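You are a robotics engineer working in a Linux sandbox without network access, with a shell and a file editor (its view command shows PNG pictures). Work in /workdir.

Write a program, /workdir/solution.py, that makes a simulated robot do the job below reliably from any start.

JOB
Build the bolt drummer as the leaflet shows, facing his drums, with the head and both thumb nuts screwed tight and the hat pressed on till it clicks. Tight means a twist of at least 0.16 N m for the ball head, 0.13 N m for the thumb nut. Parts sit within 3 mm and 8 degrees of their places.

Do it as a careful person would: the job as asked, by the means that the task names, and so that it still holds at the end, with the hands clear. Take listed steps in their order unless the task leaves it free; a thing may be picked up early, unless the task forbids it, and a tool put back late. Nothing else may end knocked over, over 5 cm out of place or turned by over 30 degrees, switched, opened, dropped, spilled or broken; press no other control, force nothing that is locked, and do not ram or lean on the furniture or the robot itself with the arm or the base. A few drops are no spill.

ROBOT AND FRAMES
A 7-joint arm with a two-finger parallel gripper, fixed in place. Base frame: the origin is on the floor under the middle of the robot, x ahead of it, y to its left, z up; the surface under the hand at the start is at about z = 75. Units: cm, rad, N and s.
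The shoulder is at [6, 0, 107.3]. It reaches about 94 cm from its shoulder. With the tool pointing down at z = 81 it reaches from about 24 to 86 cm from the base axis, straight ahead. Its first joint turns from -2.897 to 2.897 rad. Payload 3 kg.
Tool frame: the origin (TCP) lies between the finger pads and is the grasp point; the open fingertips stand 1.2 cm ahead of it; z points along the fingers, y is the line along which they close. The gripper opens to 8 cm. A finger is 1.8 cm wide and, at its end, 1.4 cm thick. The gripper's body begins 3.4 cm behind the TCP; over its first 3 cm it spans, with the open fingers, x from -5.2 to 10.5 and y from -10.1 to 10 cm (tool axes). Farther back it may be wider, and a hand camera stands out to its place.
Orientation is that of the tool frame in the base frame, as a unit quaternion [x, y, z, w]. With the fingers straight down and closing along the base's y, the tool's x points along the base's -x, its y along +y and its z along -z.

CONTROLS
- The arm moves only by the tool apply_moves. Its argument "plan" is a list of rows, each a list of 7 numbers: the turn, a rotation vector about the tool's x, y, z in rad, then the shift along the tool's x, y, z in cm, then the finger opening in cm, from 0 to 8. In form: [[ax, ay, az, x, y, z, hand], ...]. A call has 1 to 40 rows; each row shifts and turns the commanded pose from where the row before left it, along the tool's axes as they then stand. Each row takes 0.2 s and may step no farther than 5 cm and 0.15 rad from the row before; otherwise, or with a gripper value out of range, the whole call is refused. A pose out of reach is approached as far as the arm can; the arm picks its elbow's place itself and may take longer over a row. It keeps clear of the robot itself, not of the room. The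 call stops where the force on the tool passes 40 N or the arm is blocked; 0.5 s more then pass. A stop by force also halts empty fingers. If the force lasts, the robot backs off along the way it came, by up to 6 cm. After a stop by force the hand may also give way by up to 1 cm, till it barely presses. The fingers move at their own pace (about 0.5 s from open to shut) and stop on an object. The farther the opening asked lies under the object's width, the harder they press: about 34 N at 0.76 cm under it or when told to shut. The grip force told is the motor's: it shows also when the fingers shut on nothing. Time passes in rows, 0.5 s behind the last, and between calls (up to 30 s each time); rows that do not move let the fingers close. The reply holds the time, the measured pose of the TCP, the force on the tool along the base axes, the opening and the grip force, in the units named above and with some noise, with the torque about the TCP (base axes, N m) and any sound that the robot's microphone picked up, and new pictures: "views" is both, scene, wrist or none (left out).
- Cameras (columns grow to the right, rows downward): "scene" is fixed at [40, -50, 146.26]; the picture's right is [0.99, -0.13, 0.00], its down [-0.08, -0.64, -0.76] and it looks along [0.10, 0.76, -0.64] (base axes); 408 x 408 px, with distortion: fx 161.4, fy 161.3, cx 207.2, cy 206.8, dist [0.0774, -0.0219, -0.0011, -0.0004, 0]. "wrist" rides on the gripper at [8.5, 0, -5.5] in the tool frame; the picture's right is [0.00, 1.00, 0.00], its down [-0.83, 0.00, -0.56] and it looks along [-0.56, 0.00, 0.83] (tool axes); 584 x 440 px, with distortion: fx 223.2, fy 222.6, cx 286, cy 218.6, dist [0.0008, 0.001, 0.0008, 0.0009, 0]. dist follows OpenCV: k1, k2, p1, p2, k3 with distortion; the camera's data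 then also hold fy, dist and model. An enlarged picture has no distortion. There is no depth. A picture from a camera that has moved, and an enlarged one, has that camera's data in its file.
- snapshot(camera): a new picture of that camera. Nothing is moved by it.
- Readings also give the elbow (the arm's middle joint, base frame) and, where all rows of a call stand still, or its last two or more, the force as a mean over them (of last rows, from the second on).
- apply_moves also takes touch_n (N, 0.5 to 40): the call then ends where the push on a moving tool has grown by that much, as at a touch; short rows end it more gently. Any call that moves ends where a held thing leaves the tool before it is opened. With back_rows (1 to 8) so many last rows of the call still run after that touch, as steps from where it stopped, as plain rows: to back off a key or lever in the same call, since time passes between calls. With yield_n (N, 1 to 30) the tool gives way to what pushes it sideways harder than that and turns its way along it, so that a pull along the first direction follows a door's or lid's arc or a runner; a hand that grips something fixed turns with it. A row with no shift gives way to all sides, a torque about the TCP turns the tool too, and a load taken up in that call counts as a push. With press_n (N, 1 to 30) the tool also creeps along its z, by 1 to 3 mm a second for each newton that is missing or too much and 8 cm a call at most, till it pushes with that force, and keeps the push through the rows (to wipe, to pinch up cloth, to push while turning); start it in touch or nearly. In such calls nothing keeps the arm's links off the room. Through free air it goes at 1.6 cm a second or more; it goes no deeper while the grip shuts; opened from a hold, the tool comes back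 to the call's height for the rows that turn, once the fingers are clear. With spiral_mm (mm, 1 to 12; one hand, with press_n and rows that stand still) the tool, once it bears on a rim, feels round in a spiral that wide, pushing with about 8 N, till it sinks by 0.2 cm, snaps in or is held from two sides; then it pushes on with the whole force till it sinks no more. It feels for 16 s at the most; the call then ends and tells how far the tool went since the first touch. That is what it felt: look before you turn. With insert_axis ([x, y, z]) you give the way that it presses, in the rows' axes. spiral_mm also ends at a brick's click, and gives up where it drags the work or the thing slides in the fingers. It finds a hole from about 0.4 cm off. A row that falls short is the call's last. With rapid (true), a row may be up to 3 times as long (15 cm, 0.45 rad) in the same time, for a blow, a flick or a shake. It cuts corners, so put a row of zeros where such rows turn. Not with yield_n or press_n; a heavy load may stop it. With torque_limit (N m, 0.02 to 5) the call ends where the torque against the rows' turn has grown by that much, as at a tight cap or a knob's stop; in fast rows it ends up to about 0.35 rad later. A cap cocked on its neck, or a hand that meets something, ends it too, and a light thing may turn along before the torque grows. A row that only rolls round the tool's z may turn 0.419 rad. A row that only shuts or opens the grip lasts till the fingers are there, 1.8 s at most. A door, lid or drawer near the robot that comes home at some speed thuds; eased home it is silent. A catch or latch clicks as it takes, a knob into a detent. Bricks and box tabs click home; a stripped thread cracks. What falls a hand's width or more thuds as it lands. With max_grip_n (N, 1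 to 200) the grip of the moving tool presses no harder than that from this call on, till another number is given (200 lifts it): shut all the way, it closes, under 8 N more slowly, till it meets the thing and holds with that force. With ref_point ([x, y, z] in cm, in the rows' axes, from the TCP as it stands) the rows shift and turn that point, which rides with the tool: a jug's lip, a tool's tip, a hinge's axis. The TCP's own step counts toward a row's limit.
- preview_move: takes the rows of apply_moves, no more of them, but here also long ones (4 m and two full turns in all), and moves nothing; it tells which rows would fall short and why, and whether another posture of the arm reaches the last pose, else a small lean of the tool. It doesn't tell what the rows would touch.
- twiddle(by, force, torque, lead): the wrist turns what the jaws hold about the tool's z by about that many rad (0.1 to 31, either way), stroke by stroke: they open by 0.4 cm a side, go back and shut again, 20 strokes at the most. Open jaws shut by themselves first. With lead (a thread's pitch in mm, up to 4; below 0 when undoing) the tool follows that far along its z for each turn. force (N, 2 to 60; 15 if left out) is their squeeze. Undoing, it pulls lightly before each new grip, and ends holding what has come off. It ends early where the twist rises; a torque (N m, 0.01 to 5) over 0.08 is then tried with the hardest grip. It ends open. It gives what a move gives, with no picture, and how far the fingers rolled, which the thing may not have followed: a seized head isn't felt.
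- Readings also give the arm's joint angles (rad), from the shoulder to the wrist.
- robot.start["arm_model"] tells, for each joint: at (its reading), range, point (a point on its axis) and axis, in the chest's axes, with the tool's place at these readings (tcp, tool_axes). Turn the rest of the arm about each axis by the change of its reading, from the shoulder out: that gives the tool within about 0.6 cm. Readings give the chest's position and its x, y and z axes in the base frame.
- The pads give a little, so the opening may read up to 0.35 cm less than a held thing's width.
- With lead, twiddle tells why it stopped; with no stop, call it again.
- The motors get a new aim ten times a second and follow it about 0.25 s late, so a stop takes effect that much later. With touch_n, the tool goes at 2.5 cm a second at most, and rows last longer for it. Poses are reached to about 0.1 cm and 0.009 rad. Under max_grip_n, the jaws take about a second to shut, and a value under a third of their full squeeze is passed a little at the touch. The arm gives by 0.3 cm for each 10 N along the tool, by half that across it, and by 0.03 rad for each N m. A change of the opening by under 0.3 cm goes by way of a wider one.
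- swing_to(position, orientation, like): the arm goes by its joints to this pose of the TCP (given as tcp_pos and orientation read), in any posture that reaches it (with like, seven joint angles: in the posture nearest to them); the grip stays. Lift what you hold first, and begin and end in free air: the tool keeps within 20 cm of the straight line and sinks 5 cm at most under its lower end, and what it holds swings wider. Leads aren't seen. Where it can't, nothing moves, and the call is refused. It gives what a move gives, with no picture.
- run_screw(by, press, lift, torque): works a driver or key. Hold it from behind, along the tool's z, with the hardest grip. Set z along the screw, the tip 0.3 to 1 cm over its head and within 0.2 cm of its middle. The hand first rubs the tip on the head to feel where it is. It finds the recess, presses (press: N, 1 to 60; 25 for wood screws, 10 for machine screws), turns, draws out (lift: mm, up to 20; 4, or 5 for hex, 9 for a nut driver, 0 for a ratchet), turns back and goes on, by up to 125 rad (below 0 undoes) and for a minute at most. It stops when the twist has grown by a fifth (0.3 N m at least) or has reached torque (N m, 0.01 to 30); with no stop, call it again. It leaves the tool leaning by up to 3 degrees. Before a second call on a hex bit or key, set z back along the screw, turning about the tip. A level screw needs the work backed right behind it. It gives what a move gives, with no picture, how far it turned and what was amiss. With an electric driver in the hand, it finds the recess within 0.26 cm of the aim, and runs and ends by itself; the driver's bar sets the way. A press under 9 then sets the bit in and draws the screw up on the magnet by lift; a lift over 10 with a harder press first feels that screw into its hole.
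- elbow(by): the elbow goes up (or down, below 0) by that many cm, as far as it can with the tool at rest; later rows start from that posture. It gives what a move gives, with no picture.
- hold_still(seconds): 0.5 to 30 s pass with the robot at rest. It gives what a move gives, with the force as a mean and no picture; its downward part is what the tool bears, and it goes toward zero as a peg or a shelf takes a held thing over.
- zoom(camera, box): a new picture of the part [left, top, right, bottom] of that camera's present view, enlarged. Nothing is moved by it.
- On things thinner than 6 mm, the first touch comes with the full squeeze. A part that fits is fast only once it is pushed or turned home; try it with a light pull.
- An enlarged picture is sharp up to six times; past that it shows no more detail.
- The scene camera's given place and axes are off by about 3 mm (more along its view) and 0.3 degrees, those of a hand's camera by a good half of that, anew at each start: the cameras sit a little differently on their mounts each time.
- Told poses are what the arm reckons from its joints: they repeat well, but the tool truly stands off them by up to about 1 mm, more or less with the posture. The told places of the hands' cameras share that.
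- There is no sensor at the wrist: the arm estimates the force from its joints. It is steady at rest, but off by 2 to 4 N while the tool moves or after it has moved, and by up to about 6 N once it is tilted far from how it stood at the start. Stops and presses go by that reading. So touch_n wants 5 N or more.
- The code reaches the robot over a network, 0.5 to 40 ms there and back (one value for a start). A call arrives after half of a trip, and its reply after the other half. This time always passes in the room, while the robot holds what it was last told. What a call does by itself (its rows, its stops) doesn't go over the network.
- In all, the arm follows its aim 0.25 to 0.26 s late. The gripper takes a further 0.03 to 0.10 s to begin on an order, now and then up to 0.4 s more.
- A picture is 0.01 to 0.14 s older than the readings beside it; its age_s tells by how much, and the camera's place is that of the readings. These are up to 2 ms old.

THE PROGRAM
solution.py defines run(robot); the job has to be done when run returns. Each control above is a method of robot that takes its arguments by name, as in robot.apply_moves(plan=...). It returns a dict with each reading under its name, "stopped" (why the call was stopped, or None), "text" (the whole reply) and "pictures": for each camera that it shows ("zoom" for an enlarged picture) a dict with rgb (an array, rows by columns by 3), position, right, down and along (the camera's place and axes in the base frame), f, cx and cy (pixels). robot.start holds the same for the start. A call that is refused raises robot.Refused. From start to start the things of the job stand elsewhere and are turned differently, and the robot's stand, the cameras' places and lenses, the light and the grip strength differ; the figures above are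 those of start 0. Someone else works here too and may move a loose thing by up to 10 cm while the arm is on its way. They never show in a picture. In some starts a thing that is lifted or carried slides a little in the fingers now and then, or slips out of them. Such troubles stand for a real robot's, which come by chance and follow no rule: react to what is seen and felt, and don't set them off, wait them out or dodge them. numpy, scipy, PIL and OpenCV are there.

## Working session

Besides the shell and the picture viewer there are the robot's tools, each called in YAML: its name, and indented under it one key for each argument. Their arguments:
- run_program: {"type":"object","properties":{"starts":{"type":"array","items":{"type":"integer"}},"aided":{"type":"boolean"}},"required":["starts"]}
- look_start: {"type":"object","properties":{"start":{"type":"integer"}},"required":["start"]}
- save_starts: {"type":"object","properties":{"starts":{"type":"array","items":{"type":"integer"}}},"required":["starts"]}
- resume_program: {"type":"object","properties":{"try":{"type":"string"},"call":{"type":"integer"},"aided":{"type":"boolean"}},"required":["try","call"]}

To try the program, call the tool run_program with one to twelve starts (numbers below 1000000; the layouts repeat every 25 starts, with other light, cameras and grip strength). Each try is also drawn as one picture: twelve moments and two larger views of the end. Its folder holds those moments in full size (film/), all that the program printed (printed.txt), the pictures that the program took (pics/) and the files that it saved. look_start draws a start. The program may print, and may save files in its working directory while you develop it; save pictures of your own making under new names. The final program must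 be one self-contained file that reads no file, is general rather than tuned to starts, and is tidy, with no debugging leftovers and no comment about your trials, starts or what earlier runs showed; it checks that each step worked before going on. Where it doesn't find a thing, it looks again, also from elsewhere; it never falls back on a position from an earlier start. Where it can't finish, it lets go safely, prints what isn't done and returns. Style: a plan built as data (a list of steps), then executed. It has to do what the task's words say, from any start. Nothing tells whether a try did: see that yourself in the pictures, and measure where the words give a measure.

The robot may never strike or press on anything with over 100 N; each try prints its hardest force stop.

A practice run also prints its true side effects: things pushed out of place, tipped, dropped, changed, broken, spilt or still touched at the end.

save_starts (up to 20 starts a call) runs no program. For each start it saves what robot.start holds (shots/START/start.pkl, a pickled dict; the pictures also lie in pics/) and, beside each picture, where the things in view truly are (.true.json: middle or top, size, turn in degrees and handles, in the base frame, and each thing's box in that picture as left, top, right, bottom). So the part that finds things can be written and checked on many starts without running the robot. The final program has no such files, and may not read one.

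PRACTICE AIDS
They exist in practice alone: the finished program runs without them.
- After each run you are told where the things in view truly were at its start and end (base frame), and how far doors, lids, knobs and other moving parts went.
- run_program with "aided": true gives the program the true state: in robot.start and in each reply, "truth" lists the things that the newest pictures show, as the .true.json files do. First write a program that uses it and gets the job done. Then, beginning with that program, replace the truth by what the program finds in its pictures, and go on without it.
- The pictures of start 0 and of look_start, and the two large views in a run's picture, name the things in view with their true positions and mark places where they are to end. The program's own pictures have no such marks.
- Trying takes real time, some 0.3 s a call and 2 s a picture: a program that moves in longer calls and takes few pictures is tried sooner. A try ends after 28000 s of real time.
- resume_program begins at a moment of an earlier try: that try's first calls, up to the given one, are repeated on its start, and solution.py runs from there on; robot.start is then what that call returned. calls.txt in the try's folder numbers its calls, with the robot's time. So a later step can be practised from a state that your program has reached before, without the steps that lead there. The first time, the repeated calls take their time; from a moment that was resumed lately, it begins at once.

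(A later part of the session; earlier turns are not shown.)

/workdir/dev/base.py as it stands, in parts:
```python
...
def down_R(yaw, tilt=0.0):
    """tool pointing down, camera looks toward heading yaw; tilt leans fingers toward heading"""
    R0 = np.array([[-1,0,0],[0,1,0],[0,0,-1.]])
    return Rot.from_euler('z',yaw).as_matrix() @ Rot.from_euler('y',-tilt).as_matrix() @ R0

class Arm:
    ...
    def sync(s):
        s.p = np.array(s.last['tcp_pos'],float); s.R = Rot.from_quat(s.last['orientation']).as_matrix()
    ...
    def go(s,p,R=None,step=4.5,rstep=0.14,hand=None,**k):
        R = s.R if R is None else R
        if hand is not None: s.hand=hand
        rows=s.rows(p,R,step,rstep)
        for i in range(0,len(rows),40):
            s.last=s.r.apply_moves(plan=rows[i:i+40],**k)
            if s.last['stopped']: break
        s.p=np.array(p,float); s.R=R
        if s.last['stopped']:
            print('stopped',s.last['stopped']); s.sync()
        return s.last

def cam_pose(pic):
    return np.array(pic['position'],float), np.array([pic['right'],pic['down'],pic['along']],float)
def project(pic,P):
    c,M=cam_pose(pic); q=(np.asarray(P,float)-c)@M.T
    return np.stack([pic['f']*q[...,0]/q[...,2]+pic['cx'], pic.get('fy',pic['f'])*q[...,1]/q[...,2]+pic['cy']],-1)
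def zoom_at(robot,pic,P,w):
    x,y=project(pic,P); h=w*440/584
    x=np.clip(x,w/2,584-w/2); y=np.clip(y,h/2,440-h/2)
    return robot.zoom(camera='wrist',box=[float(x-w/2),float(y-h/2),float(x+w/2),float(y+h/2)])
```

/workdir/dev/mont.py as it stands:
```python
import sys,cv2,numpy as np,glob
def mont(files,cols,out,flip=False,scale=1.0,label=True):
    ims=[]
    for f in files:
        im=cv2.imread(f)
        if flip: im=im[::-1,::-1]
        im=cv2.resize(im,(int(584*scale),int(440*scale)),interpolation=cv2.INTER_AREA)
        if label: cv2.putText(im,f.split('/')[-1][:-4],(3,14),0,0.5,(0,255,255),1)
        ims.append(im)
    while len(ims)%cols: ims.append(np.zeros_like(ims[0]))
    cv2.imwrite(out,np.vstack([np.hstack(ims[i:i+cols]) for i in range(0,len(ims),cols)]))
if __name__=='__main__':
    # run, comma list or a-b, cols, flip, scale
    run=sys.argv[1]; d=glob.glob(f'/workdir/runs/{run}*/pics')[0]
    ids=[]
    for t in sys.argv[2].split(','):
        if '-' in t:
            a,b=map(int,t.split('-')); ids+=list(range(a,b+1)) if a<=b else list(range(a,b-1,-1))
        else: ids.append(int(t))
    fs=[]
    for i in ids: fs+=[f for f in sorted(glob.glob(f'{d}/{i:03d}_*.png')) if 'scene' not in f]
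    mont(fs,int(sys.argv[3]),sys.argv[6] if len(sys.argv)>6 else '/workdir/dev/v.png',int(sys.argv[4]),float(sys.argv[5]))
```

```bash
cd /workdir; cat > dev/stats.py <<'EOF'
import json,numpy as np,pickle
HOME={'large cymbal':(-27,-7.5),'felt washer':(-7.5,-7),'tall sleeve':(-21.5,2.5),'wide washer':(15,10),'steel sleeve':(20.5,-3.5)}
from collections import defaultdict
D=defaultdict(list)
for s in range(25):
    th=[]
    for c in ('wrist','scene'):
        for t in json.load(open(f'shots/{s}/pics/000_{c}.true.json'))['things']:
            if not any(t['name']==o['name'] and t['centre']==o['centre'] for o in th): th.append(t)
    hs=[t for t in th if t['name'] in HOME]
    yaw=np.radians(hs[0]['yaw']); u=np.array([np.cos(yaw),np.sin(yaw)]); v=np.array([-np.sin(yaw),np.cos(yaw)])
    Os=np.array([np.array(t['centre'][:2])-HOME[t['name']][0]*u-HOME[t['name']][1]*v for t in hs]); O=Os.mean(0)
    d=pickle.load(open(f'shots/{s}/start.pkl','rb'))
    sh=np.array([6,0])-O; tc=np.array(d['tcp_pos'][:2])-O
    print(s,'yaw',hs[0]['yaw'],'O',O.round(1),'spread',np.ptp(Os,axis=0).max().round(2),'shoulder in board',round(sh@u,1),round(sh@v,1),'tcp',round(tc@u,1),round(tc@v,1),d['tcp_pos'][2])
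    for t in th:
        p=np.array(t['centre'][:2])-O
        D[t['name']].append((s,round(p@u,1),round(p@v,1),t['centre'][2],t['tilt'],round(np.linalg.norm(np.array(t['centre'][:2])-[6,0]))))
for k,vv in D.items():
    if k in HOME or k=='small cymbal': print(k,set((round(x[1]),round(x[2]),x[3],x[4]) for x in vv),max(x[5] for x in vv)); continue
    print(k); print('   ',' '.join(f'{x[0]}:({x[1]:.0f},{x[2]:.0f},z{x[3]},t{x[4]},r{x[5]})' for x in vv))
EOF
python3 dev/stats.py
```

```text
0 yaw -45.0 O [35.  39.2] spread 0.08 shoulder in board 7.2 -48.2 tcp -20.7 -8.0 100.28
1 yaw -45.0 O [49.1 25.1] spread 0.08 shoulder in board -12.7 -48.3 tcp -19.1 3.4 100.68
2 yaw -45.0 O [49.1 53.4] spread 0.09 shoulder in board 7.3 -68.3 tcp 21.6 -35.9 108.93
3 yaw -90.0 O [72.5  3. ] spread 0.0 shoulder in board 3.0 -66.5 tcp 26.0 -34.8 103.3
4 yaw -45.0 O [42.1 39.2] spread 0.07 shoulder in board 2.2 -53.2 tcp -20.3 -15.7 110.42
5 yaw 0.0 O [32.  47.5] spread 0.0 shoulder in board -26.0 -47.5 tcp -22.9 2.5 107.53
6 yaw -45.0 O [49.1 46.3] spread 0.08 shoulder in board 2.3 -63.3 tcp -30.4 -39.2 104.6
7 yaw -45.0 O [49.1 46.3] spread 0.08 shoulder in board 2.3 -63.3 tcp -23.6 -30.4 106.91
8 yaw -45.0 O [42.1 32.2] spread 0.09 shoulder in board -2.7 -48.3 tcp 4.8 -9.6 108.24
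9 yaw -90.0 O [67.5  8. ] spread 0.0 shoulder in board 8.0 -61.5 tcp 13.6 -19.3 99.84
10 yaw -45.0 O [42.1 32.2] spread 0.09 shoulder in board -2.8 -48.2 tcp 8.0 0.1 108.71
11 yaw -45.0 O [42.1 46.3] spread 0.09 shoulder in board 7.2 -58.3 tcp 28.8 -21.3 100.34
12 yaw -45.0 O [31.5 49.8] spread 0.07 shoulder in board 17.2 -53.2 tcp 33.2 -9.4 106.0
13 yaw -45.0 O [42.1 39.2] spread 0.09 shoulder in board 2.2 -53.3 tcp 15.2 -17.2 106.21
14 yaw -45.0 O [49.1 39.2] spread 0.08 shoulder in board -2.8 -58.2 tcp -16.9 -11.9 100.97
15 yaw -90.0 O [57.5  3. ] spread 0.0 shoulder in board 3.0 -51.5 tcp -5.7 -9.7 106.73
16 yaw -45.0 O [35.  53.4] spread 0.09 shoulder in board 17.3 -58.3 tcp -19.2 -25.7 109.79
17 yaw -45.0 O [42.1 46.3] spread 0.09 shoulder in board 7.3 -58.3 tcp -17.5 -11.0 104.82
18 yaw -90.0 O [67.5 13. ] spread 0.0 shoulder in board 13.0 -61.5 tcp -9.3 -24.4 101.14
19 yaw -90.0 O [57.5 -2. ] spread 0.0 shoulder in board -2.0 -51.5 tcp 29.2 -20.3 105.8
20 yaw -45.0 O [38.5 49.8] spread 0.07 shoulder in board 12.2 -58.2 tcp 12.2 -14.0 106.66
21 yaw 0.0 O [27.  52.5] spread 0.0 shoulder in board -21.0 -52.5 tcp -29.0 -2.8 105.07
22 yaw -45.0 O [49.1 39.2] spread 0.08 shoulder in board -2.8 -58.2 tcp -13.4 -6.9 107.59
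23 yaw -90.0 O [67.5 13. ] spread 0.0 shoulder in board 13.0 -61.5 tcp -14.2 -21.4 105.25
24 yaw -45.0 O [31.4 49.8] spread 0.08 shoulder in board 17.3 -53.2 tcp -25.5 -18.5 101.34
long nut
    0:(-17,20,z76.5,t0,r72) 1:(-28,18,z76.5,t0,r67) 2:(-19,7,z77.1,t0,r79) 3:(-15,6,z77.1,t0,r75) 4:(-30,9,z77.1,t0,r70) 5:(-12,17,z75.8,t90,r66) 7:(-25,14,z77.1,t0,r81) 8:(-30,10,z77.1,t0,r64) 9:(-14,14,z77.1,t0,r78) 10:(-30,19,z76.5,t0,r72) 11:(-22,8,z77.1,t0,r73) 12:(-21,19,z76.5,t0,r81) 13:(-8,17,z75.8,t90,r71) 14:(-30,14,z77.1,t0,r77) 15:(-23,6,z77.1,t0,r63) 16:(-10,20,z76.5,t0,r83) 17:(-14,4,z77.1,t0,r66) 18:(-29,17,z75.8,t90,r89) 19:(-10,19,z76.5,t0,r71) 21:(-16,17,z76.5,t0,r70) 22:(-16,20,z76.5,t0,r79) 23:(-32,14,z77.1,t0,r87) 24:(-21,18,z76.5,t0,r81)
wide washer {(15, 10, 76.9, 0)} 79
leg nut
    0:(-30,18,z75.9,t37,r76) 1:(-15,14,z76.2,t43,r63) 2:(-30,6,z76.5,t37,r83) 3:(-27,15,z76.1,t30,r87) 4:(-13,17,z75.9,t37,r72) 5:(-22,9,z76.5,t37,r57) 6:(-26,7,z76.5,t37,r76) 7:(-28,8,z77.9,t3,r78) 8:(-20,16,z76.0,t42,r66) 9:(-28,13,z76.3,t35,r83) 11:(-24,17,z76.0,t41,r82) 12:(-13,17,z76.0,t42,r76) 13:(-27,8,z76.5,t37,r68) 14:(-30,6,z76.5,t37,r70) 15:(-32,8,z77.6,t4,r69) 16:(-23,16,z76.1,t30,r84) 17:(-21,18,z75.9,t37,r82) 18:(-22,13,z76.2,t43,r82) 19:(-28,8,z76.8,t47,r65) 21:(-24,18,z75.9,t37,r71) 22:(-26,10,z76.5,t37,r73) 23:(-14,14,z76.2,t43,r80) 24:(-25,18,z75.9,t37,r83)
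coil spring
    0:(22,13,z77.1,t0,r63) 1:(21,6,z77.1,t0,r64) 2:(24,12,z77.1,t0,r82) 3:(11,13,z77.1,t0,r80) 4:(29,6,z77.1,t0,r65) 5:(26,6,z77.1,t0,r75) 6:(28,6,z77.1,t0,r74) 7:(20,7,z77.1,t0,r73) 8:(25,5,z77.1,t0,r60) 9:(22,7,z77.1,t0,r70) 10:(20,11,z77.1,t0,r64) 11:(21,9,z77.1,t0,r69) 12:(27,6,z77.1,t0,r60) 13:(21,7,z77.1,t0,r63) 14:(21,5,z77.1,t0,r68) 15:(22,10,z77.1,t0,r64) 16:(22,8,z77.1,t0,r67) 17:(22,10,z77.1,t0,r70) 18:(20,8,z77.1,t0,r69) 19:(24,12,z77.1,t0,r69) 20:(23,11,z77.1,t0,r70) 21:(21,8,z77.1,t0,r74) 22:(22,10,z77.1,t0,r72) 23:(23,8,z77.1,t0,r70) 24:(22,10,z77.1,t0,r63)
arm nut
    0:(28,-1,z77.3,t0,r52) 1:(27,-4,z77.6,t46,r60) 2:(23,2,z77.6,t46,r72) 3:(17,-16,z76.4,t10,r53) 4:(28,-2,z77.6,t46,r58) 5:(24,-16,z77.4,t55,r59) 6:(-0,-16,z76.4,t10,r47) 7:(10,-13,z77.1,t34,r50) 8:(28,-1,z77.3,t0,r56) 9:(29,-15,z77.0,t46,r50) 10:(19,1,z77.6,t46,r53) 11:(28,-1,z77.3,t0,r61) 12:(28,-1,z77.3,t0,r54) 13:(28,-1,z77.3,t0,r58) 14:(10,-14,z77.1,t34,r46) 15:(28,-1,z77.3,t0,r56) 16:(29,-15,z77.1,t34,r45) 18:(28,-1,z77.3,t0,r62) 19:(28,-6,z76.7,t6,r54) 20:(28,-1,z77.3,t0,r59) 21:(27,-13,z76.6,t15,r62) 22:(28,-6,z77.6,t46,r61) 23:(28,-1,z77.3,t0,r62) 24:(16,-15,z77.4,t55,r38)
small cymbal {(-29, 1, 76.9, 0), (27, 10, 76.9, 0), (28, 10, 76.9, 0)} 81
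felt washer {(-8, -7, 76.8, 0)} 63
tall sleeve {(-22, 2, 78.9, 0)} 76
large cymbal {(-27, -7, 76.9, 0), (-27, -8, 76.9, 0)} 70
brass sleeve
    0:(2,-4,z76.8,t0,r45) 0:(-21,-7,z76.8,t0,r50) 1:(-8,-18,z76.2,t0,r31) 1:(25,-18,z76.2,t0,r48) 2:(26,-12,z76.8,t0,r60) 3:(-24,6,z76.8,t0,r78) 3:(-1,-13,z76.8,t0,r54) 4:(-15,-12,z76.8,t0,r44) 4:(12,-16,z75.6,t90,r38) 5:(-19,-16,z75.6,t90,r32) 5:(-12,6,z76.8,t0,r55) 6:(-17,-19,z76.2,t0,r48) 6:(15,4,z76.8,t0,r68) 7:(-12,-14,z76.8,t0,r51) 7:(22,3,z76.8,t0,r69) 8:(-18,-16,z75.6,t90,r35) 8:(17,4,z76.8,t0,r56) 9:(-2,-8,z76.8,t0,r54) 9:(28,-3,z76.8,t0,r62) 11:(23,-8,z76.8,t0,r53) 12:(-35,-2,z76.2,t0,r73) 12:(21,5,z76.8,t0,r58) 13:(-33,-8,z76.8,t0,r57) 13:(25,5,z76.8,t0,r62) 14:(-0,-3,z76.8,t0,r55) 14:(-12,-16,z76.2,t0,r43) 15:(-40,-12,z76.2,t0,r58) 15:(-14,1,z76.8,t0,r55) 16:(-19,-7,z76.8,t0,r63) 16:(20,-17,z75.6,t90,r42) 17:(2,-16,z76.2,t0,r42) 17:(-22,-2,z76.8,t0,r64) 18:(-14,-3,z76.8,t0,r65) 18:(-5,-4,z76.8,t0,r60) 19:(-6,-14,z76.8,t0,r37) 19:(17,-18,z76.2,t0,r38) 21:(16,-1,z76.8,t0,r63) 21:(19,-16,z76.2,t0,r54) 22:(-20,6,z76.8,t0,r66) 22:(-10,-16,z76.2,t0,r43) 23:(12,-15,z76.2,t0,r46) 23:(-13,-14,z76.8,t0,r54) 24:(0,-10,z76.8,t0,r46) 24:(1,-18,z76.2,t0,r39)
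copper drum
    0:(20,-19,z75.8,t0,r32) 1:(-1,-10,z76.4,t0,r40) 2:(-1,-18,z75.8,t0,r51) 3:(6,-7,z76.4,t0,r60) 4:(-12,-7,z76.4,t0,r48) 5:(-14,-16,z75.8,t0,r34) 6:(-14,-11,z76.4,t0,r55) 7:(26,-1,z76.4,t0,r67) 8:(20,-18,z75.8,t0,r38) 9:(4,-7,z76.4,t0,r55) 10:(20,-8,z76.4,t0,r46) 11:(8,-12,z76.4,t0,r46) 12:(8,-10,z76.4,t0,r44) 13:(-15,-9,z76.4,t0,r47) 14:(-14,-2,z76.4,t0,r58) 15:(15,-19,z75.8,t0,r35) 16:(-12,-15,z76.3,t25,r53) 17:(24,-18,z75.8,t0,r44) 18:(19,-19,z75.8,t0,r43) 19:(-13,-4,z76.4,t0,r48) 20:(15,-2,z76.4,t0,r56) 21:(11,-12,z76.4,t0,r51) 22:(-5,-15,z76.2,t20,r43) 23:(21,-10,z76.4,t0,r52) 24:(-12,-14,z76.4,t0,r49)
six-sided drum
    0:(-34,-4,z76.3,t21,r61) 1:(-17,-13,z76.4,t0,r36) 2:(-19,-12,z76.4,t0,r62) 3:(-6,-15,z76.2,t18,r52) 4:(8,-14,z76.4,t0,r40) 5:(-16,0,z76.4,t0,r49) 6:(-19,-9,z76.4,t0,r58) 7:(-21,-2,z76.4,t0,r66) 8:(-22,-17,z75.8,t0,r37) 9:(2,-18,z75.8,t0,r44) 10:(-7,-17,z75.8,t0,r31) 11:(-20,-9,z76.4,t0,r57) 12:(13,-18,z75.8,t0,r36) 13:(6,-18,z75.8,t0,r36) 14:(-40,-3,z75.8,t0,r67) 15:(-21,-8,z76.4,t0,r50) 16:(-3,-12,z76.4,t0,r51) 17:(-35,-5,z76.2,t17,r68) 18:(-10,-16,z75.8,t0,r51) 19:(-35,-1,z76.1,t13,r60) 21:(-43,0,z75.8,t0,r57) 22:(-20,-2,z76.4,t0,r59) 23:(-26,-18,z75.8,t0,r58) 24:(-17,-5,z76.4,t0,r59)
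ball bearing
    0:(4,-19,z75.6,t90,r30) 1:(0,-19,z77.0,t0,r32) 2:(23,-17,z77.0,t0,r53) 3:(24,-14,z77.6,t6,r57) 4:(24,-17,z75.6,t90,r42) 5:(10,-14,z77.6,t34,r50) 6:(15,-3,z77.6,t9,r61) 7:(18,-19,z77.0,t0,r47) 8:(-2,-12,z77.6,t1,r36) 9:(18,-19,z77.0,t0,r44) 10:(23,-17,z77.0,t0,r40) 11:(20,-14,z77.6,t34,r46) 12:(21,-7,z77.6,t10,r47) 13:(20,1,z77.6,t16,r57) 14:(-5,-18,z77.0,t0,r40) 15:(15,-0,z77.6,t9,r52) 16:(-1,-6,z77.6,t15,r55) 17:(5,-5,z77.6,t9,r54) 18:(25,-18,z77.0,t0,r46) 19:(10,-17,z77.0,t0,r36) 20:(15,-17,z77.0,t0,r42) 21:(-3,-7,z77.6,t24,r49) 22:(11,-17,z77.0,t0,r43) 23:(8,-12,z77.6,t30,r49) 24:(-4,-18,z77.0,t0,r41)
ball head
    0:(-11,19,z76.5,t0,r70) 1:(-9,18,z76.5,t0,r67) 2:(-10,17,z76.2,t79,r87) 6:(-32,8,z77.1,t0,r79) 10:(-17,19,z76.5,t0,r69) 11:(-11,14,z77.1,t0,r75) 12:(-24,9,z77.1,t0,r75) 17:(16,6,z77.1,t0,r65) 18:(-18,5,z77.1,t0,r73) 20:(-12,19,z76.5,t0,r81)
steel sleeve {(20, -3, 77.9, 0), (20, -4, 77.9, 0), (21, -4, 77.9, 0)} 66
steel hat
    1:(6,-14,z76.2,t0,r39) 6:(21,6,z76.2,t0,r71) 10:(15,-17,z75.6,t0,r36) 11:(19,2,z76.2,t0,r61) 17:(-7,-4,z76.2,t0,r56) 20:(1,-14,z76.2,t0,r46)
thumb nut
    10:(1,-10,z76.1,t0,r38) 20:(-18,3,z76.1,t0,r68)
steel plinth
    10:(-0,5,z81.1,t0,r53) 20:(0,5,z81.1,t0,r64)
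blue project board
    20:(-0,0,z77.3,t0,r60)
```

```bash
cd /workdir; cat >> dev/base.py <<'EOF'

CAMP=np.array([8.5,0,-5.5])
def synth_pic(robot,r):
    """camera data at the present pose, without a picture"""
    s=robot.start; p0=s['pictures']['wrist']; R0=Rot.from_quat(s['orientation']).as_matrix()
    c,M=cam_pose(p0); ct=R0.T@(c-s['tcp_pos']); Mt=M@R0
    R=Rot.from_quat(r['orientation']).as_matrix(); M=Mt@R.T
    return dict(position=r['tcp_pos']+R@ct,right=M[0],down=M[1],along=M[2],f=p0['f'],fy=p0['fy'],cx=p0['cx'],cy=p0['cy'])
def shoot(robot,a,P,heading,back,ztcp,size,side=0,tilt=0):
    R=down_R(heading,tilt); d=np.array([np.cos(heading),np.sin(heading),0]); n=np.array([-d[1],d[0],0])
    c=np.array(P,float)-back*d+side*n; p=c-R@CAMP; p[2]=ztcp
    r=a.go(p,R); pic=synth_pic(robot,r)
    depth=(np.array(P)-pic['position'])@pic['along']
    w=max(98,size*pic['f']/depth*584/440*1.15)
    return zoom_at(robot,pic,P,w)
EOF
cat dev/base.py > solution.py; cat >> solution.py <<'EOF'
def run(robot):
    a=Arm(robot)
    yaw=np.radians(-45); u=np.array([np.cos(yaw),np.sin(yaw),0]); v=np.array([-np.sin(yaw),np.cos(yaw),0]); z=np.array([0,0,1.])
    O=np.array([35,39.25,0]); h=yaw+np.pi/2
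    B=lambda a,b,c: O+a*u+b*v+c*z
    parts=[('bearing',[24.5,23,75.6],5),('copper',[35.9,11.3,75.8],4),('hat',[26.3,32.1,76.2],4),('brass',[33.5,35.2,76.8],3),('thumb',[44,28.3,76.1],3),
      ('steel',[47,22.3,77.9],5),('arm',[53.9,19.3,77.3],9),('cradle',B(27,-11,76),6),('scym',[61.5,26.9,76.9],4),('spring',[59.7,32.7,77.1],4),('washer',[52.7,35.7,76.9],4),
      ('felt',[24.7,39.6,76.8],3),('lcym',[10.6,53,76.9],6),('six',[7.8,60.7,76.3],4),('tall',[21.6,56.2,78.9],7),('leg',[26.8,73.3,75.9],7),('long',[36.5,65.3,76.5],4),('head',[40.9,60.3,76.5],4),
      ('pcradle',B(0,0,76.5),5),('plinth',B(0,5,80),18)]
    for n,P,s in parts:
        far=(np.array(P)-O)@v>8
        shoot(robot,a,P,h,6 if far else 0,92,s)
        shoot(robot,a,P,h,24,90 if n not in('bearing','copper','hat','cradle') else 84,s) if n not in ('bearing','copper') else shoot(robot,a,P,h-1.2,16,82,s)
        a.go(a.p*[1,1,0]+92*z)
EOF
```

```text
(no output)
```

run_program:
  starts: [0]

```text
start 0: the program ran to its end; ended at 102 s after 100 calls; force stops 1, the hardest at 40 N; side effects: none; picture: runs/007_start0/film.png
truly, at the start (base frame, cm): long nut middle [36.5, 65.3, 76.5], turned 12.0 degrees; wide washer middle [52.7, 35.7, 76.9], turned -45.0 degrees; leg nut middle [26.8, 73.3, 75.9], turned -142.0 degrees; coil spring middle [59.7, 32.7, 77.1], turned 103.0 degrees; arm nut middle [53.9, 19.3, 77.3], turned -45.0 degrees; small cymbal middle [15.2, 60.5, 76.9], turned -45.0 degrees; felt washer middle [24.7, 39.6, 76.8], turned -45.0 degrees; small cymbal middle [61.5, 26.9, 76.9], turned -45.0 degrees; tall sleeve middle [21.6, 56.2, 78.9], turned -45.0 degrees; large cymbal middle [10.6, 53.0, 76.9], turned -45.0 degrees; brass sleeve middle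 [33.5, 35.2, 76.8], turned -61.0 degrees; brass sleeve middle [15.6, 49.2, 76.8], turned -109.0 degrees; copper drum middle [35.9, 11.3, 75.8], turned -153.0 degrees; six-sided drum middle [7.8, 60.7, 76.3], turned -6.0 degrees; ball bearing middle [24.5, 23.0, 75.6], turned 133.0 degrees; ball head middle [40.9, 60.3, 76.5], turned -173.0 degrees
truly, at the end (base frame, cm): long nut middle [36.5, 65.3, 76.5], turned 12.0 degrees; leg nut middle [26.8, 73.3, 75.9], turned -142.0 degrees; coil spring middle [59.8, 32.8, 77.1], turned 103.0 degrees; arm nut middle [54.0, 19.3, 77.3], turned -45.0 degrees; steel sleeve middle [47.1, 22.4, 77.9], turned -45.0 degrees; small cymbal middle [15.4, 60.6, 76.9], turned -45.0 degrees; felt washer middle [24.9, 39.7, 76.8], turned -45.0 degrees; small cymbal middle [61.6, 26.9, 76.9], turned -45.0 degrees; tall sleeve middle [21.7, 56.4, 78.9], turned -45.0 degrees; large cymbal middle [10.8, 53.2, 76.9], turned -45.0 degrees; brass sleeve middle [33.6, 35.3, 76.8], turned -61.0 degrees; brass sleeve middle [15.7, 49.4, 76.8], turned -109.0 degrees; copper drum middle [35.9, 11.3, 75.8], turned -153.0 degrees; six-sided drum middle [7.9, 60.9, 76.3], turned -5.0 degrees; ball bearing middle [24.5, 23.0, 75.6], turned 133.0 degrees; ball head middle [40.9, 60.3, 76.5], turned -173.0 degrees
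stopped stopped in row 7: the force on the tool passed its limit at 40 N (the readings are from after the stop); the commanded pose is now the measured one
```

```bash
cd /workdir; cat runs/007_start0/calls.txt | awk '{printf "%s ", $0; if (NR%5==0) print ""}' | cut -c1-200 | head -22; cat > dev/mz.py <<'EOF'
import sys,glob
sys.path.insert(0,'/workdir/dev')
from mont import mont
run=sys.argv[1]; fs=[f for f in sorted(glob.glob(f'/workdir/runs/{run}*/pics/*.png')) if 'scene' not in f and '000_' not in f.split('/')[-1]]
a,b=int(sys.argv[2]),int(sys.argv[3]); print(len(fs))
mont(fs[a:b],int(sys.argv[4]),sys.argv[7] if len(sys.argv)>7 else '/workdir/dev/v.png',int(sys.argv[5]),float(sys.argv[6]))
EOF
python3 dev/mz.py 007 0 20 4 1 0.8;python3 dev/mz.py 007 20 40 4 1 0.8 dev/v2.png
```

```text
1 1.8 s apply_moves 2 1.9 s zoom 3 4.6 s apply_moves 4 4.6 s zoom 5 5.8 s apply_moves 
6 8.1 s apply_moves 7 8.1 s zoom 8 13.3 s apply_moves 9 13.3 s zoom 10 14.3 s apply_moves 
11 16.6 s apply_moves 12 16.6 s zoom 13 18.5 s apply_moves 14 18.5 s zoom 15 19.6 s apply_moves 
16 21.7 s apply_moves 17 21.7 s zoom 18 23.8 s apply_moves 19 23.9 s zoom 20 24.6 s apply_moves 
21 26.8 s apply_moves 22 26.8 s zoom 23 28.6 s apply_moves 24 28.6 s zoom 25 29.3 s apply_moves 
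26 31.2 s apply_moves 27 31.2 s zoom 28 33.3 s apply_moves 29 33.3 s zoom 30 34.0 s apply_moves 
31 36.5 s apply_moves 32 36.5 s zoom 33 38.6 s apply_moves 34 38.6 s zoom 35 39.4 s apply_moves 
36 40.9 s apply_moves 37 40.9 s zoom 38 43.0 s apply_moves 39 43.0 s zoom 40 44.0 s apply_moves 
41 47.1 s apply_moves 42 47.1 s zoom 43 49.4 s apply_moves 44 49.4 s zoom 45 50.3 s apply_moves 
46 51.8 s apply_moves 47 51.8 s zoom 48 53.3 s apply_moves 49 53.3 s zoom 50 54.0 s apply_moves 
51 56.1 s apply_moves 52 56.1 s zoom 53 57.8 s apply_moves 54 57.8 s zoom 55 59.2 s apply_moves 
56 61.0 s apply_moves 57 61.0 s zoom 58 62.7 s apply_moves 59 62.7 s zoom 60 63.4 s apply_moves 
61 65.5 s apply_moves 62 65.5 s zoom 63 67.2 s apply_moves 64 67.2 s zoom 65 68.0 s apply_moves 
66 69.9 s apply_moves 67 69.9 s zoom 68 71.6 s apply_moves 69 71.6 s zoom 70 72.3 s apply_moves 
71 74.5 s apply_moves 72 74.5 s zoom 73 77.0 s apply_moves 74 77.0 s zoom 75 77.7 s apply_moves 
76 79.9 s apply_moves 77 79.9 s zoom 78 81.5 s apply_moves 79 81.6 s zoom 80 82.3 s apply_moves 
81 84.8 s apply_moves 82 84.8 s zoom 83 87.0 s apply_moves 84 87.0 s zoom 85 87.8 s apply_moves 
86 89.3 s apply_moves 87 89.3 s zoom 88 90.8 s apply_moves 89 90.8 s zoom 90 91.5 s apply_moves 
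91 92.7 s apply_moves 92 92.7 s zoom 93 95.0 s apply_moves 94 95.0 s zoom 95 95.7 s apply_moves 
96 98.8 s apply_moves 97 98.8 s zoom 98 101.4 s apply_moves 99 101.4 s zoom 100 102.2 s apply_moves 
40
40
```

View /workdir/dev/v.png

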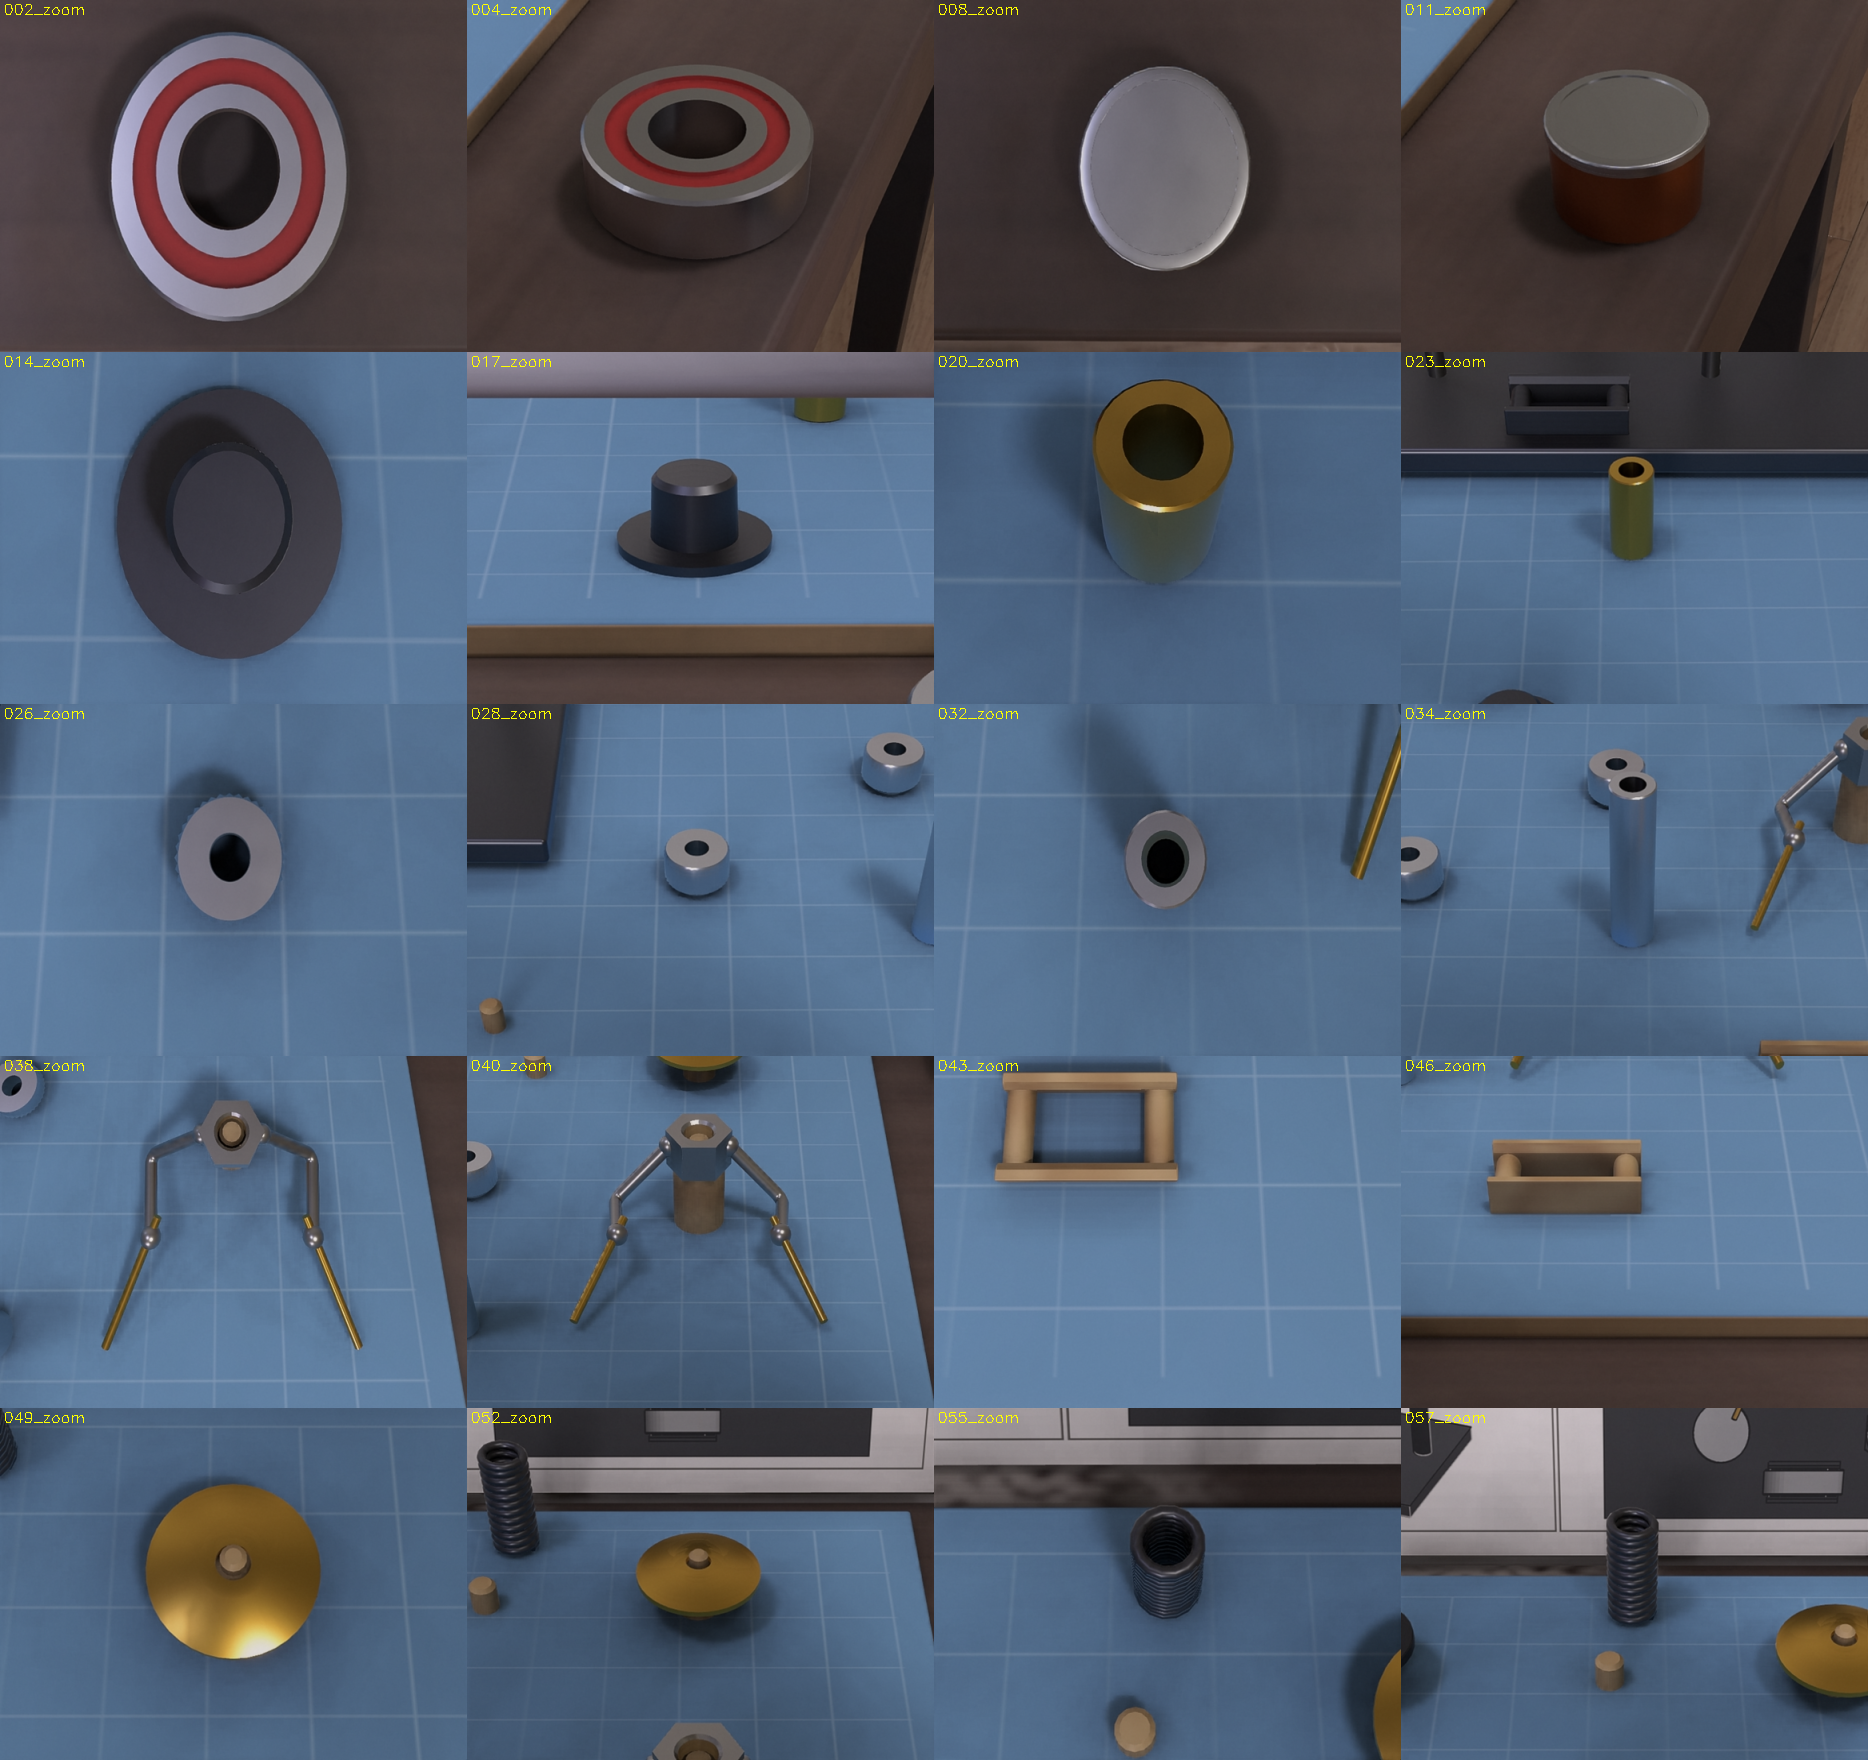

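View /workdir/dev/v2.png

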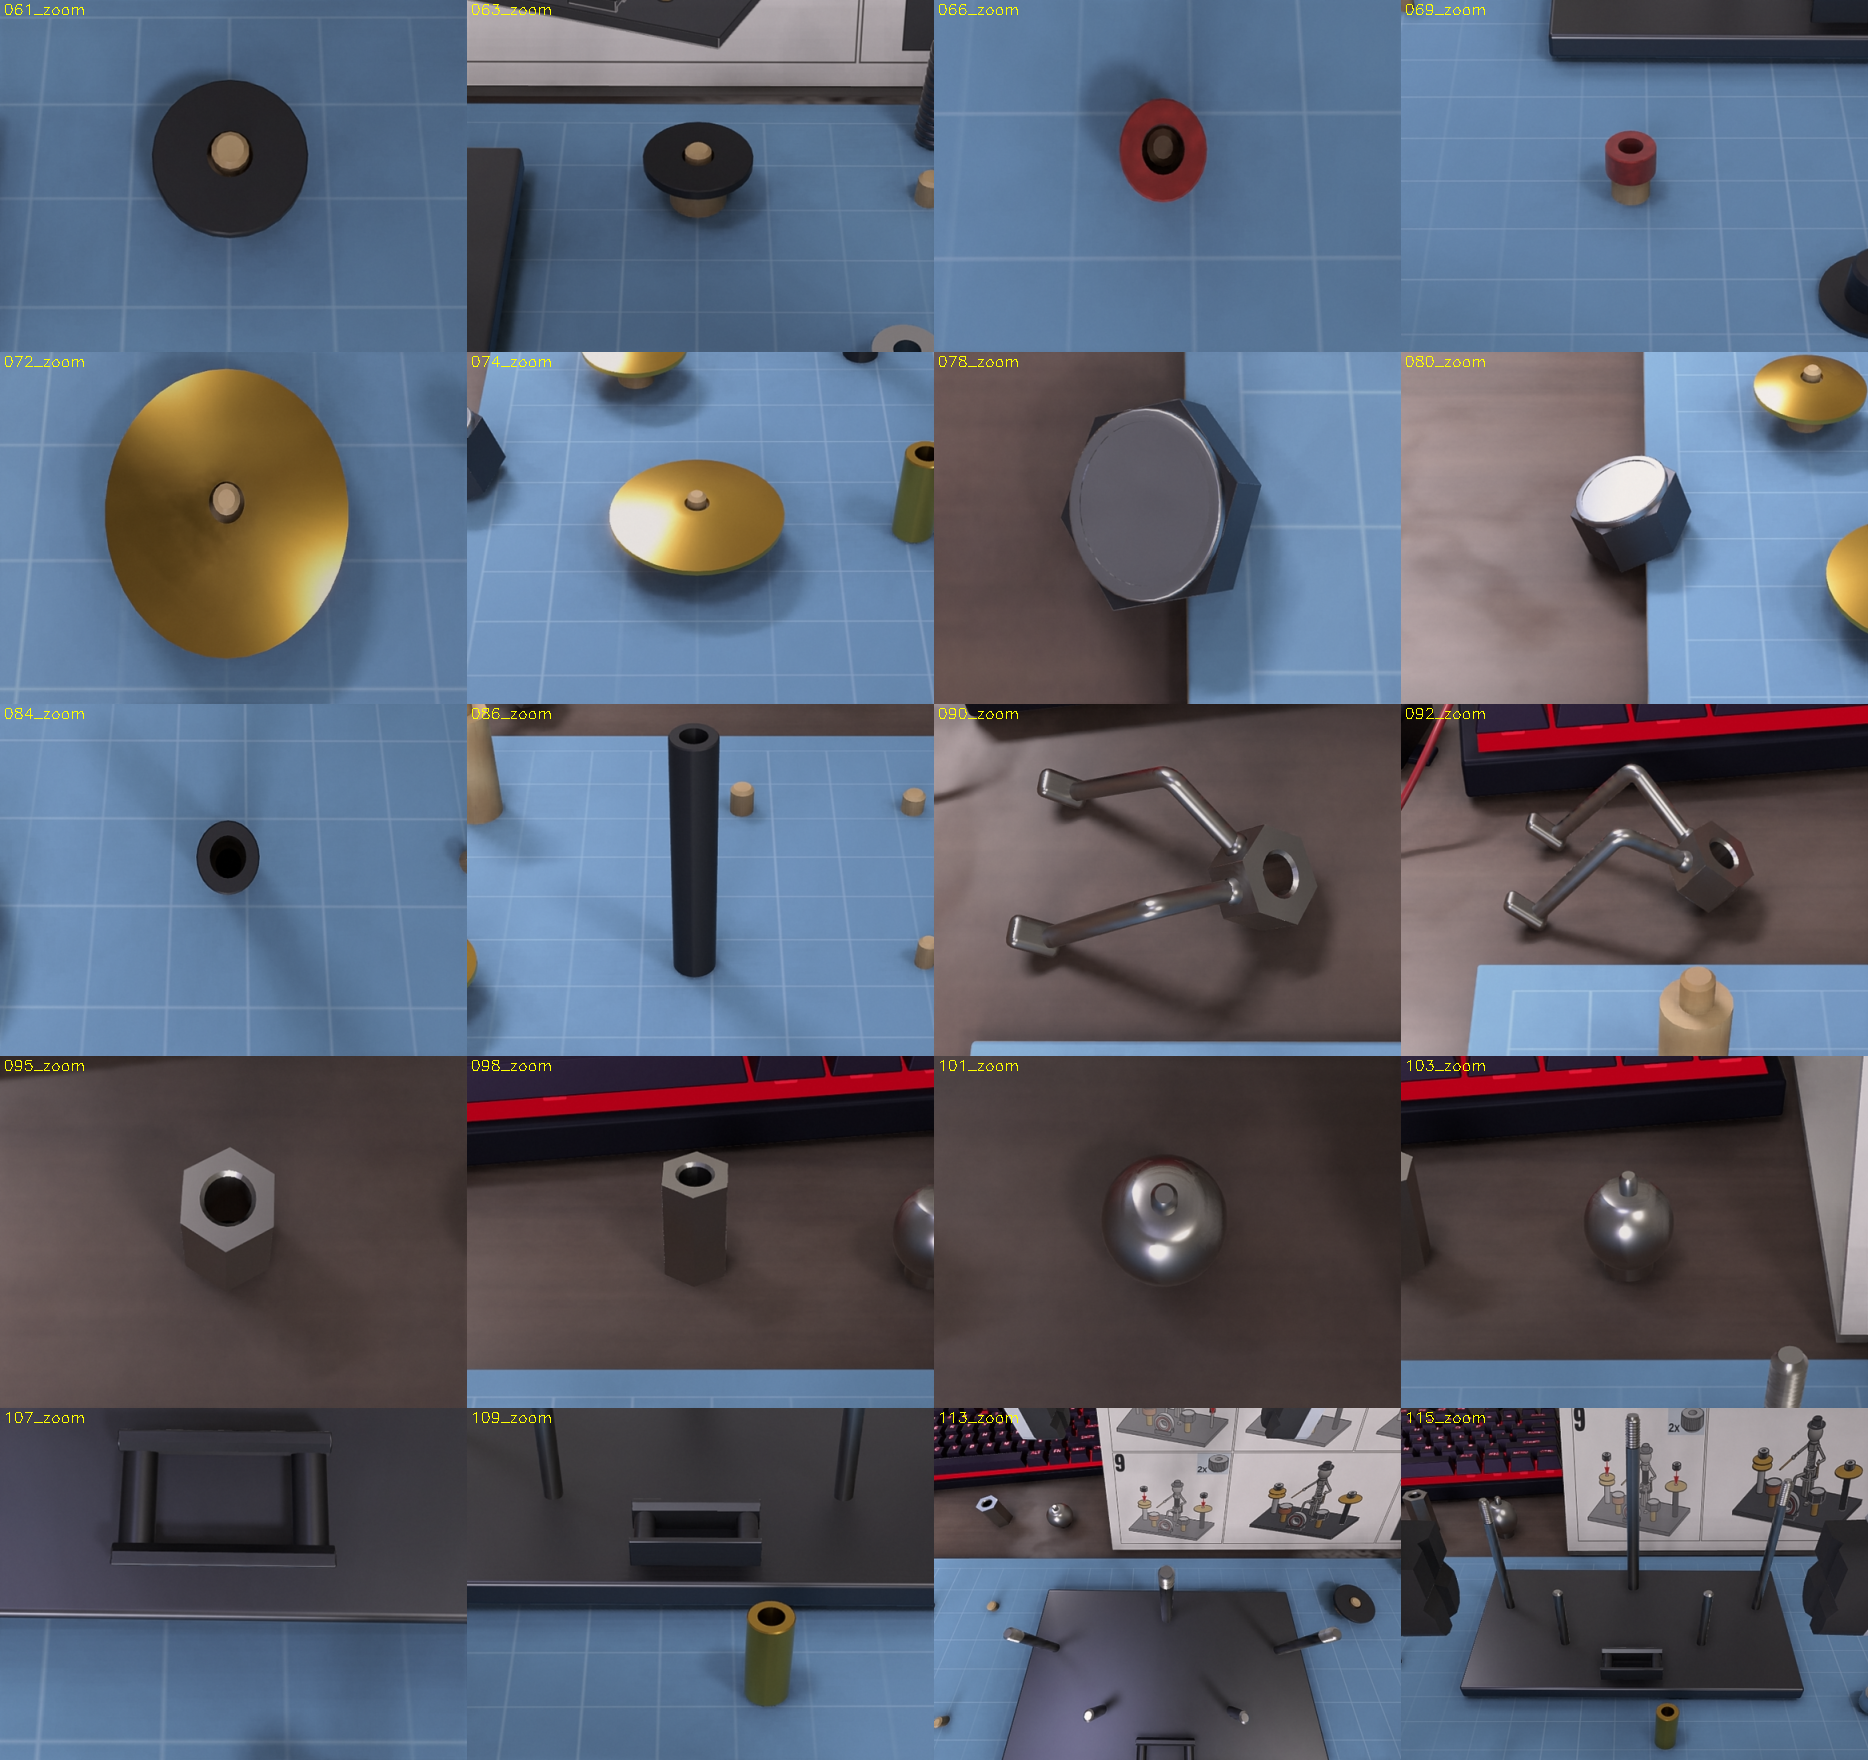

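```bash
cd /workdir; python3 - <<'EOF'
s=open('dev/base.py').read()
s=s.replace("""        if s.last['stopped']:
            print('stopped',s.last['stopped']); s.sync()
""","""        if s.last['stopped']:
            print('stopped',s.last['stopped']); s.sync()
        elif np.linalg.norm(s.p-s.last['tcp_pos'])>0.4:
            print('off',s.p,s.last['text']); s.sync()
""")
open('dev/base.py','w').write(s)
EOF
cat dev/base.py > solution.py; cat >> solution.py <<'EOF'
def run(robot):
    a=Arm(robot)
    sc=robot.start['pictures']['scene']
    a.go([40,30,115]); a.go([50,0,120])
    C=np.array(sc['position']); P=C+np.array([0.2,0.85,-0.49])*30
    print(P)
    d=(P-C)/np.linalg.norm(P-C)
    zt=np.array([0,0,-1.]); zt=zt-d*(zt@d); zt/=np.linalg.norm(zt)
    for k,yt in enumerate((d,np.cross(zt,d))):
        R=np.stack([np.cross(yt,zt),yt,zt],1)
        r=a.go(P,R); print(r['tcp_pos'],r['orientation'])
        x,y=project(sc,P-zt*8)
        robot.zoom(camera='scene',box=[x-90,y-90,x+90,y+90])
        x,y=project(sc,P-zt*2)
        robot.zoom(camera='scene',box=[x-34,y-34,x+34,y+34])
    a.go([45,0,105],down_R(0))
    for hand in (8,2,0):
        r=a.go(a.p,hand=hand); r=a.go(a.p); pic=synth_pic(robot,r); print(r['grip_width'])
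        zoom_at(robot,pic,a.p+a.R@[0,hand/2+0.5 if hand>2 else 0,-0.3],110)
EOF
```

```text
(no output)
```

run_program:
  starts: [0]

```text
start 0: the program ran to its end; ended at 18 s after 18 calls; force stops 0; side effects: none; picture: runs/008_start0/film.png
truly, at the start (base frame, cm): long nut middle [36.5, 65.3, 76.5], turned 12.0 degrees; wide washer middle [52.7, 35.7, 76.9], turned -45.0 degrees; leg nut middle [26.8, 73.3, 75.9], turned -142.0 degrees; coil spring middle [59.7, 32.7, 77.1], turned 103.0 degrees; arm nut middle [53.9, 19.3, 77.3], turned -45.0 degrees; small cymbal middle [15.2, 60.5, 76.9], turned -45.0 degrees; felt washer middle [24.7, 39.6, 76.8], turned -45.0 degrees; small cymbal middle [61.5, 26.9, 76.9], turned -45.0 degrees; tall sleeve middle [21.6, 56.2, 78.9], turned -45.0 degrees; large cymbal middle [10.6, 53.0, 76.9], turned -45.0 degrees; brass sleeve middle [33.5, 35.2, 76.8], turned -61.0 degrees; brass sleeve middle [15.6, 49.2, 76.8], turned -109.0 degrees; copper drum middle [35.9, 11.3, 75.8], turned -153.0 degrees; six-sided drum middle [7.8, 60.7, 76.3], turned -6.0 degrees; ball bearing middle [24.5, 23.0, 75.6], turned 133.0 degrees; ball head middle [40.9, 60.3, 76.5], turned -173.0 degrees
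truly, at the end (base frame, cm): wide washer middle [52.7, 35.7, 76.9], turned -45.0 degrees; coil spring middle [59.7, 32.7, 77.1], turned 103.0 degrees; arm nut middle [53.9, 19.3, 77.3], turned -45.0 degrees; steel sleeve middle [47.0, 22.3, 77.9], turned -45.0 degrees; small cymbal middle [61.5, 26.9, 76.9], turned -45.0 degrees; large cymbal middle [10.6, 53.0, 76.9], turned -45.0 degrees; brass sleeve middle [33.5, 35.2, 76.8], turned -61.0 degrees; copper drum middle [35.9, 11.3, 75.8], turned -153.0 degrees; ball bearing middle [24.5, 23.0, 75.6], turned 133.0 degrees; thumb nut middle [44.0, 28.3, 76.1], turned -145.0 degrees; thumb nut middle [51.4, 27.4, 76.1], turned -89.0 degrees
[ 46.   -24.5  131.56]
[45.97, -24.47, 131.56] [0.112, 0.961, -0.25, -0.028]
[45.99, -24.46, 131.54] [0.76, 0.599, -0.198, 0.158]
7.99
2.0
0.0
```

```bash
cd /workdir; python3 - <<'EOF'
import cv2,glob,numpy as np
fs=sorted(glob.glob('runs/008_start0/pics/*zoom.png'))
ims=[cv2.imread(f) for f in fs]; print([i.shape for i in ims])
ims=[cv2.resize(i,(int(i.shape[1]*440/i.shape[0]),440)) for i in ims]
ims=[(255*(i/255.)**0.6).astype(np.uint8) for i in ims]
a=np.hstack(ims[:4]); b=np.hstack(ims[4:]); w=max(a.shape[1],b.shape[1])
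pad=lambda x: np.pad(x,((0,0),(0,w-x.shape[1]),(0,0)))
cv2.imwrite('dev/v.png',np.vstack([pad(a),pad(b)]))
EOF
```

```text
[(408, 408, 3), (408, 408, 3), (408, 408, 3), (408, 408, 3), (443, 584, 3), (443, 584, 3), (443, 584, 3)]
```

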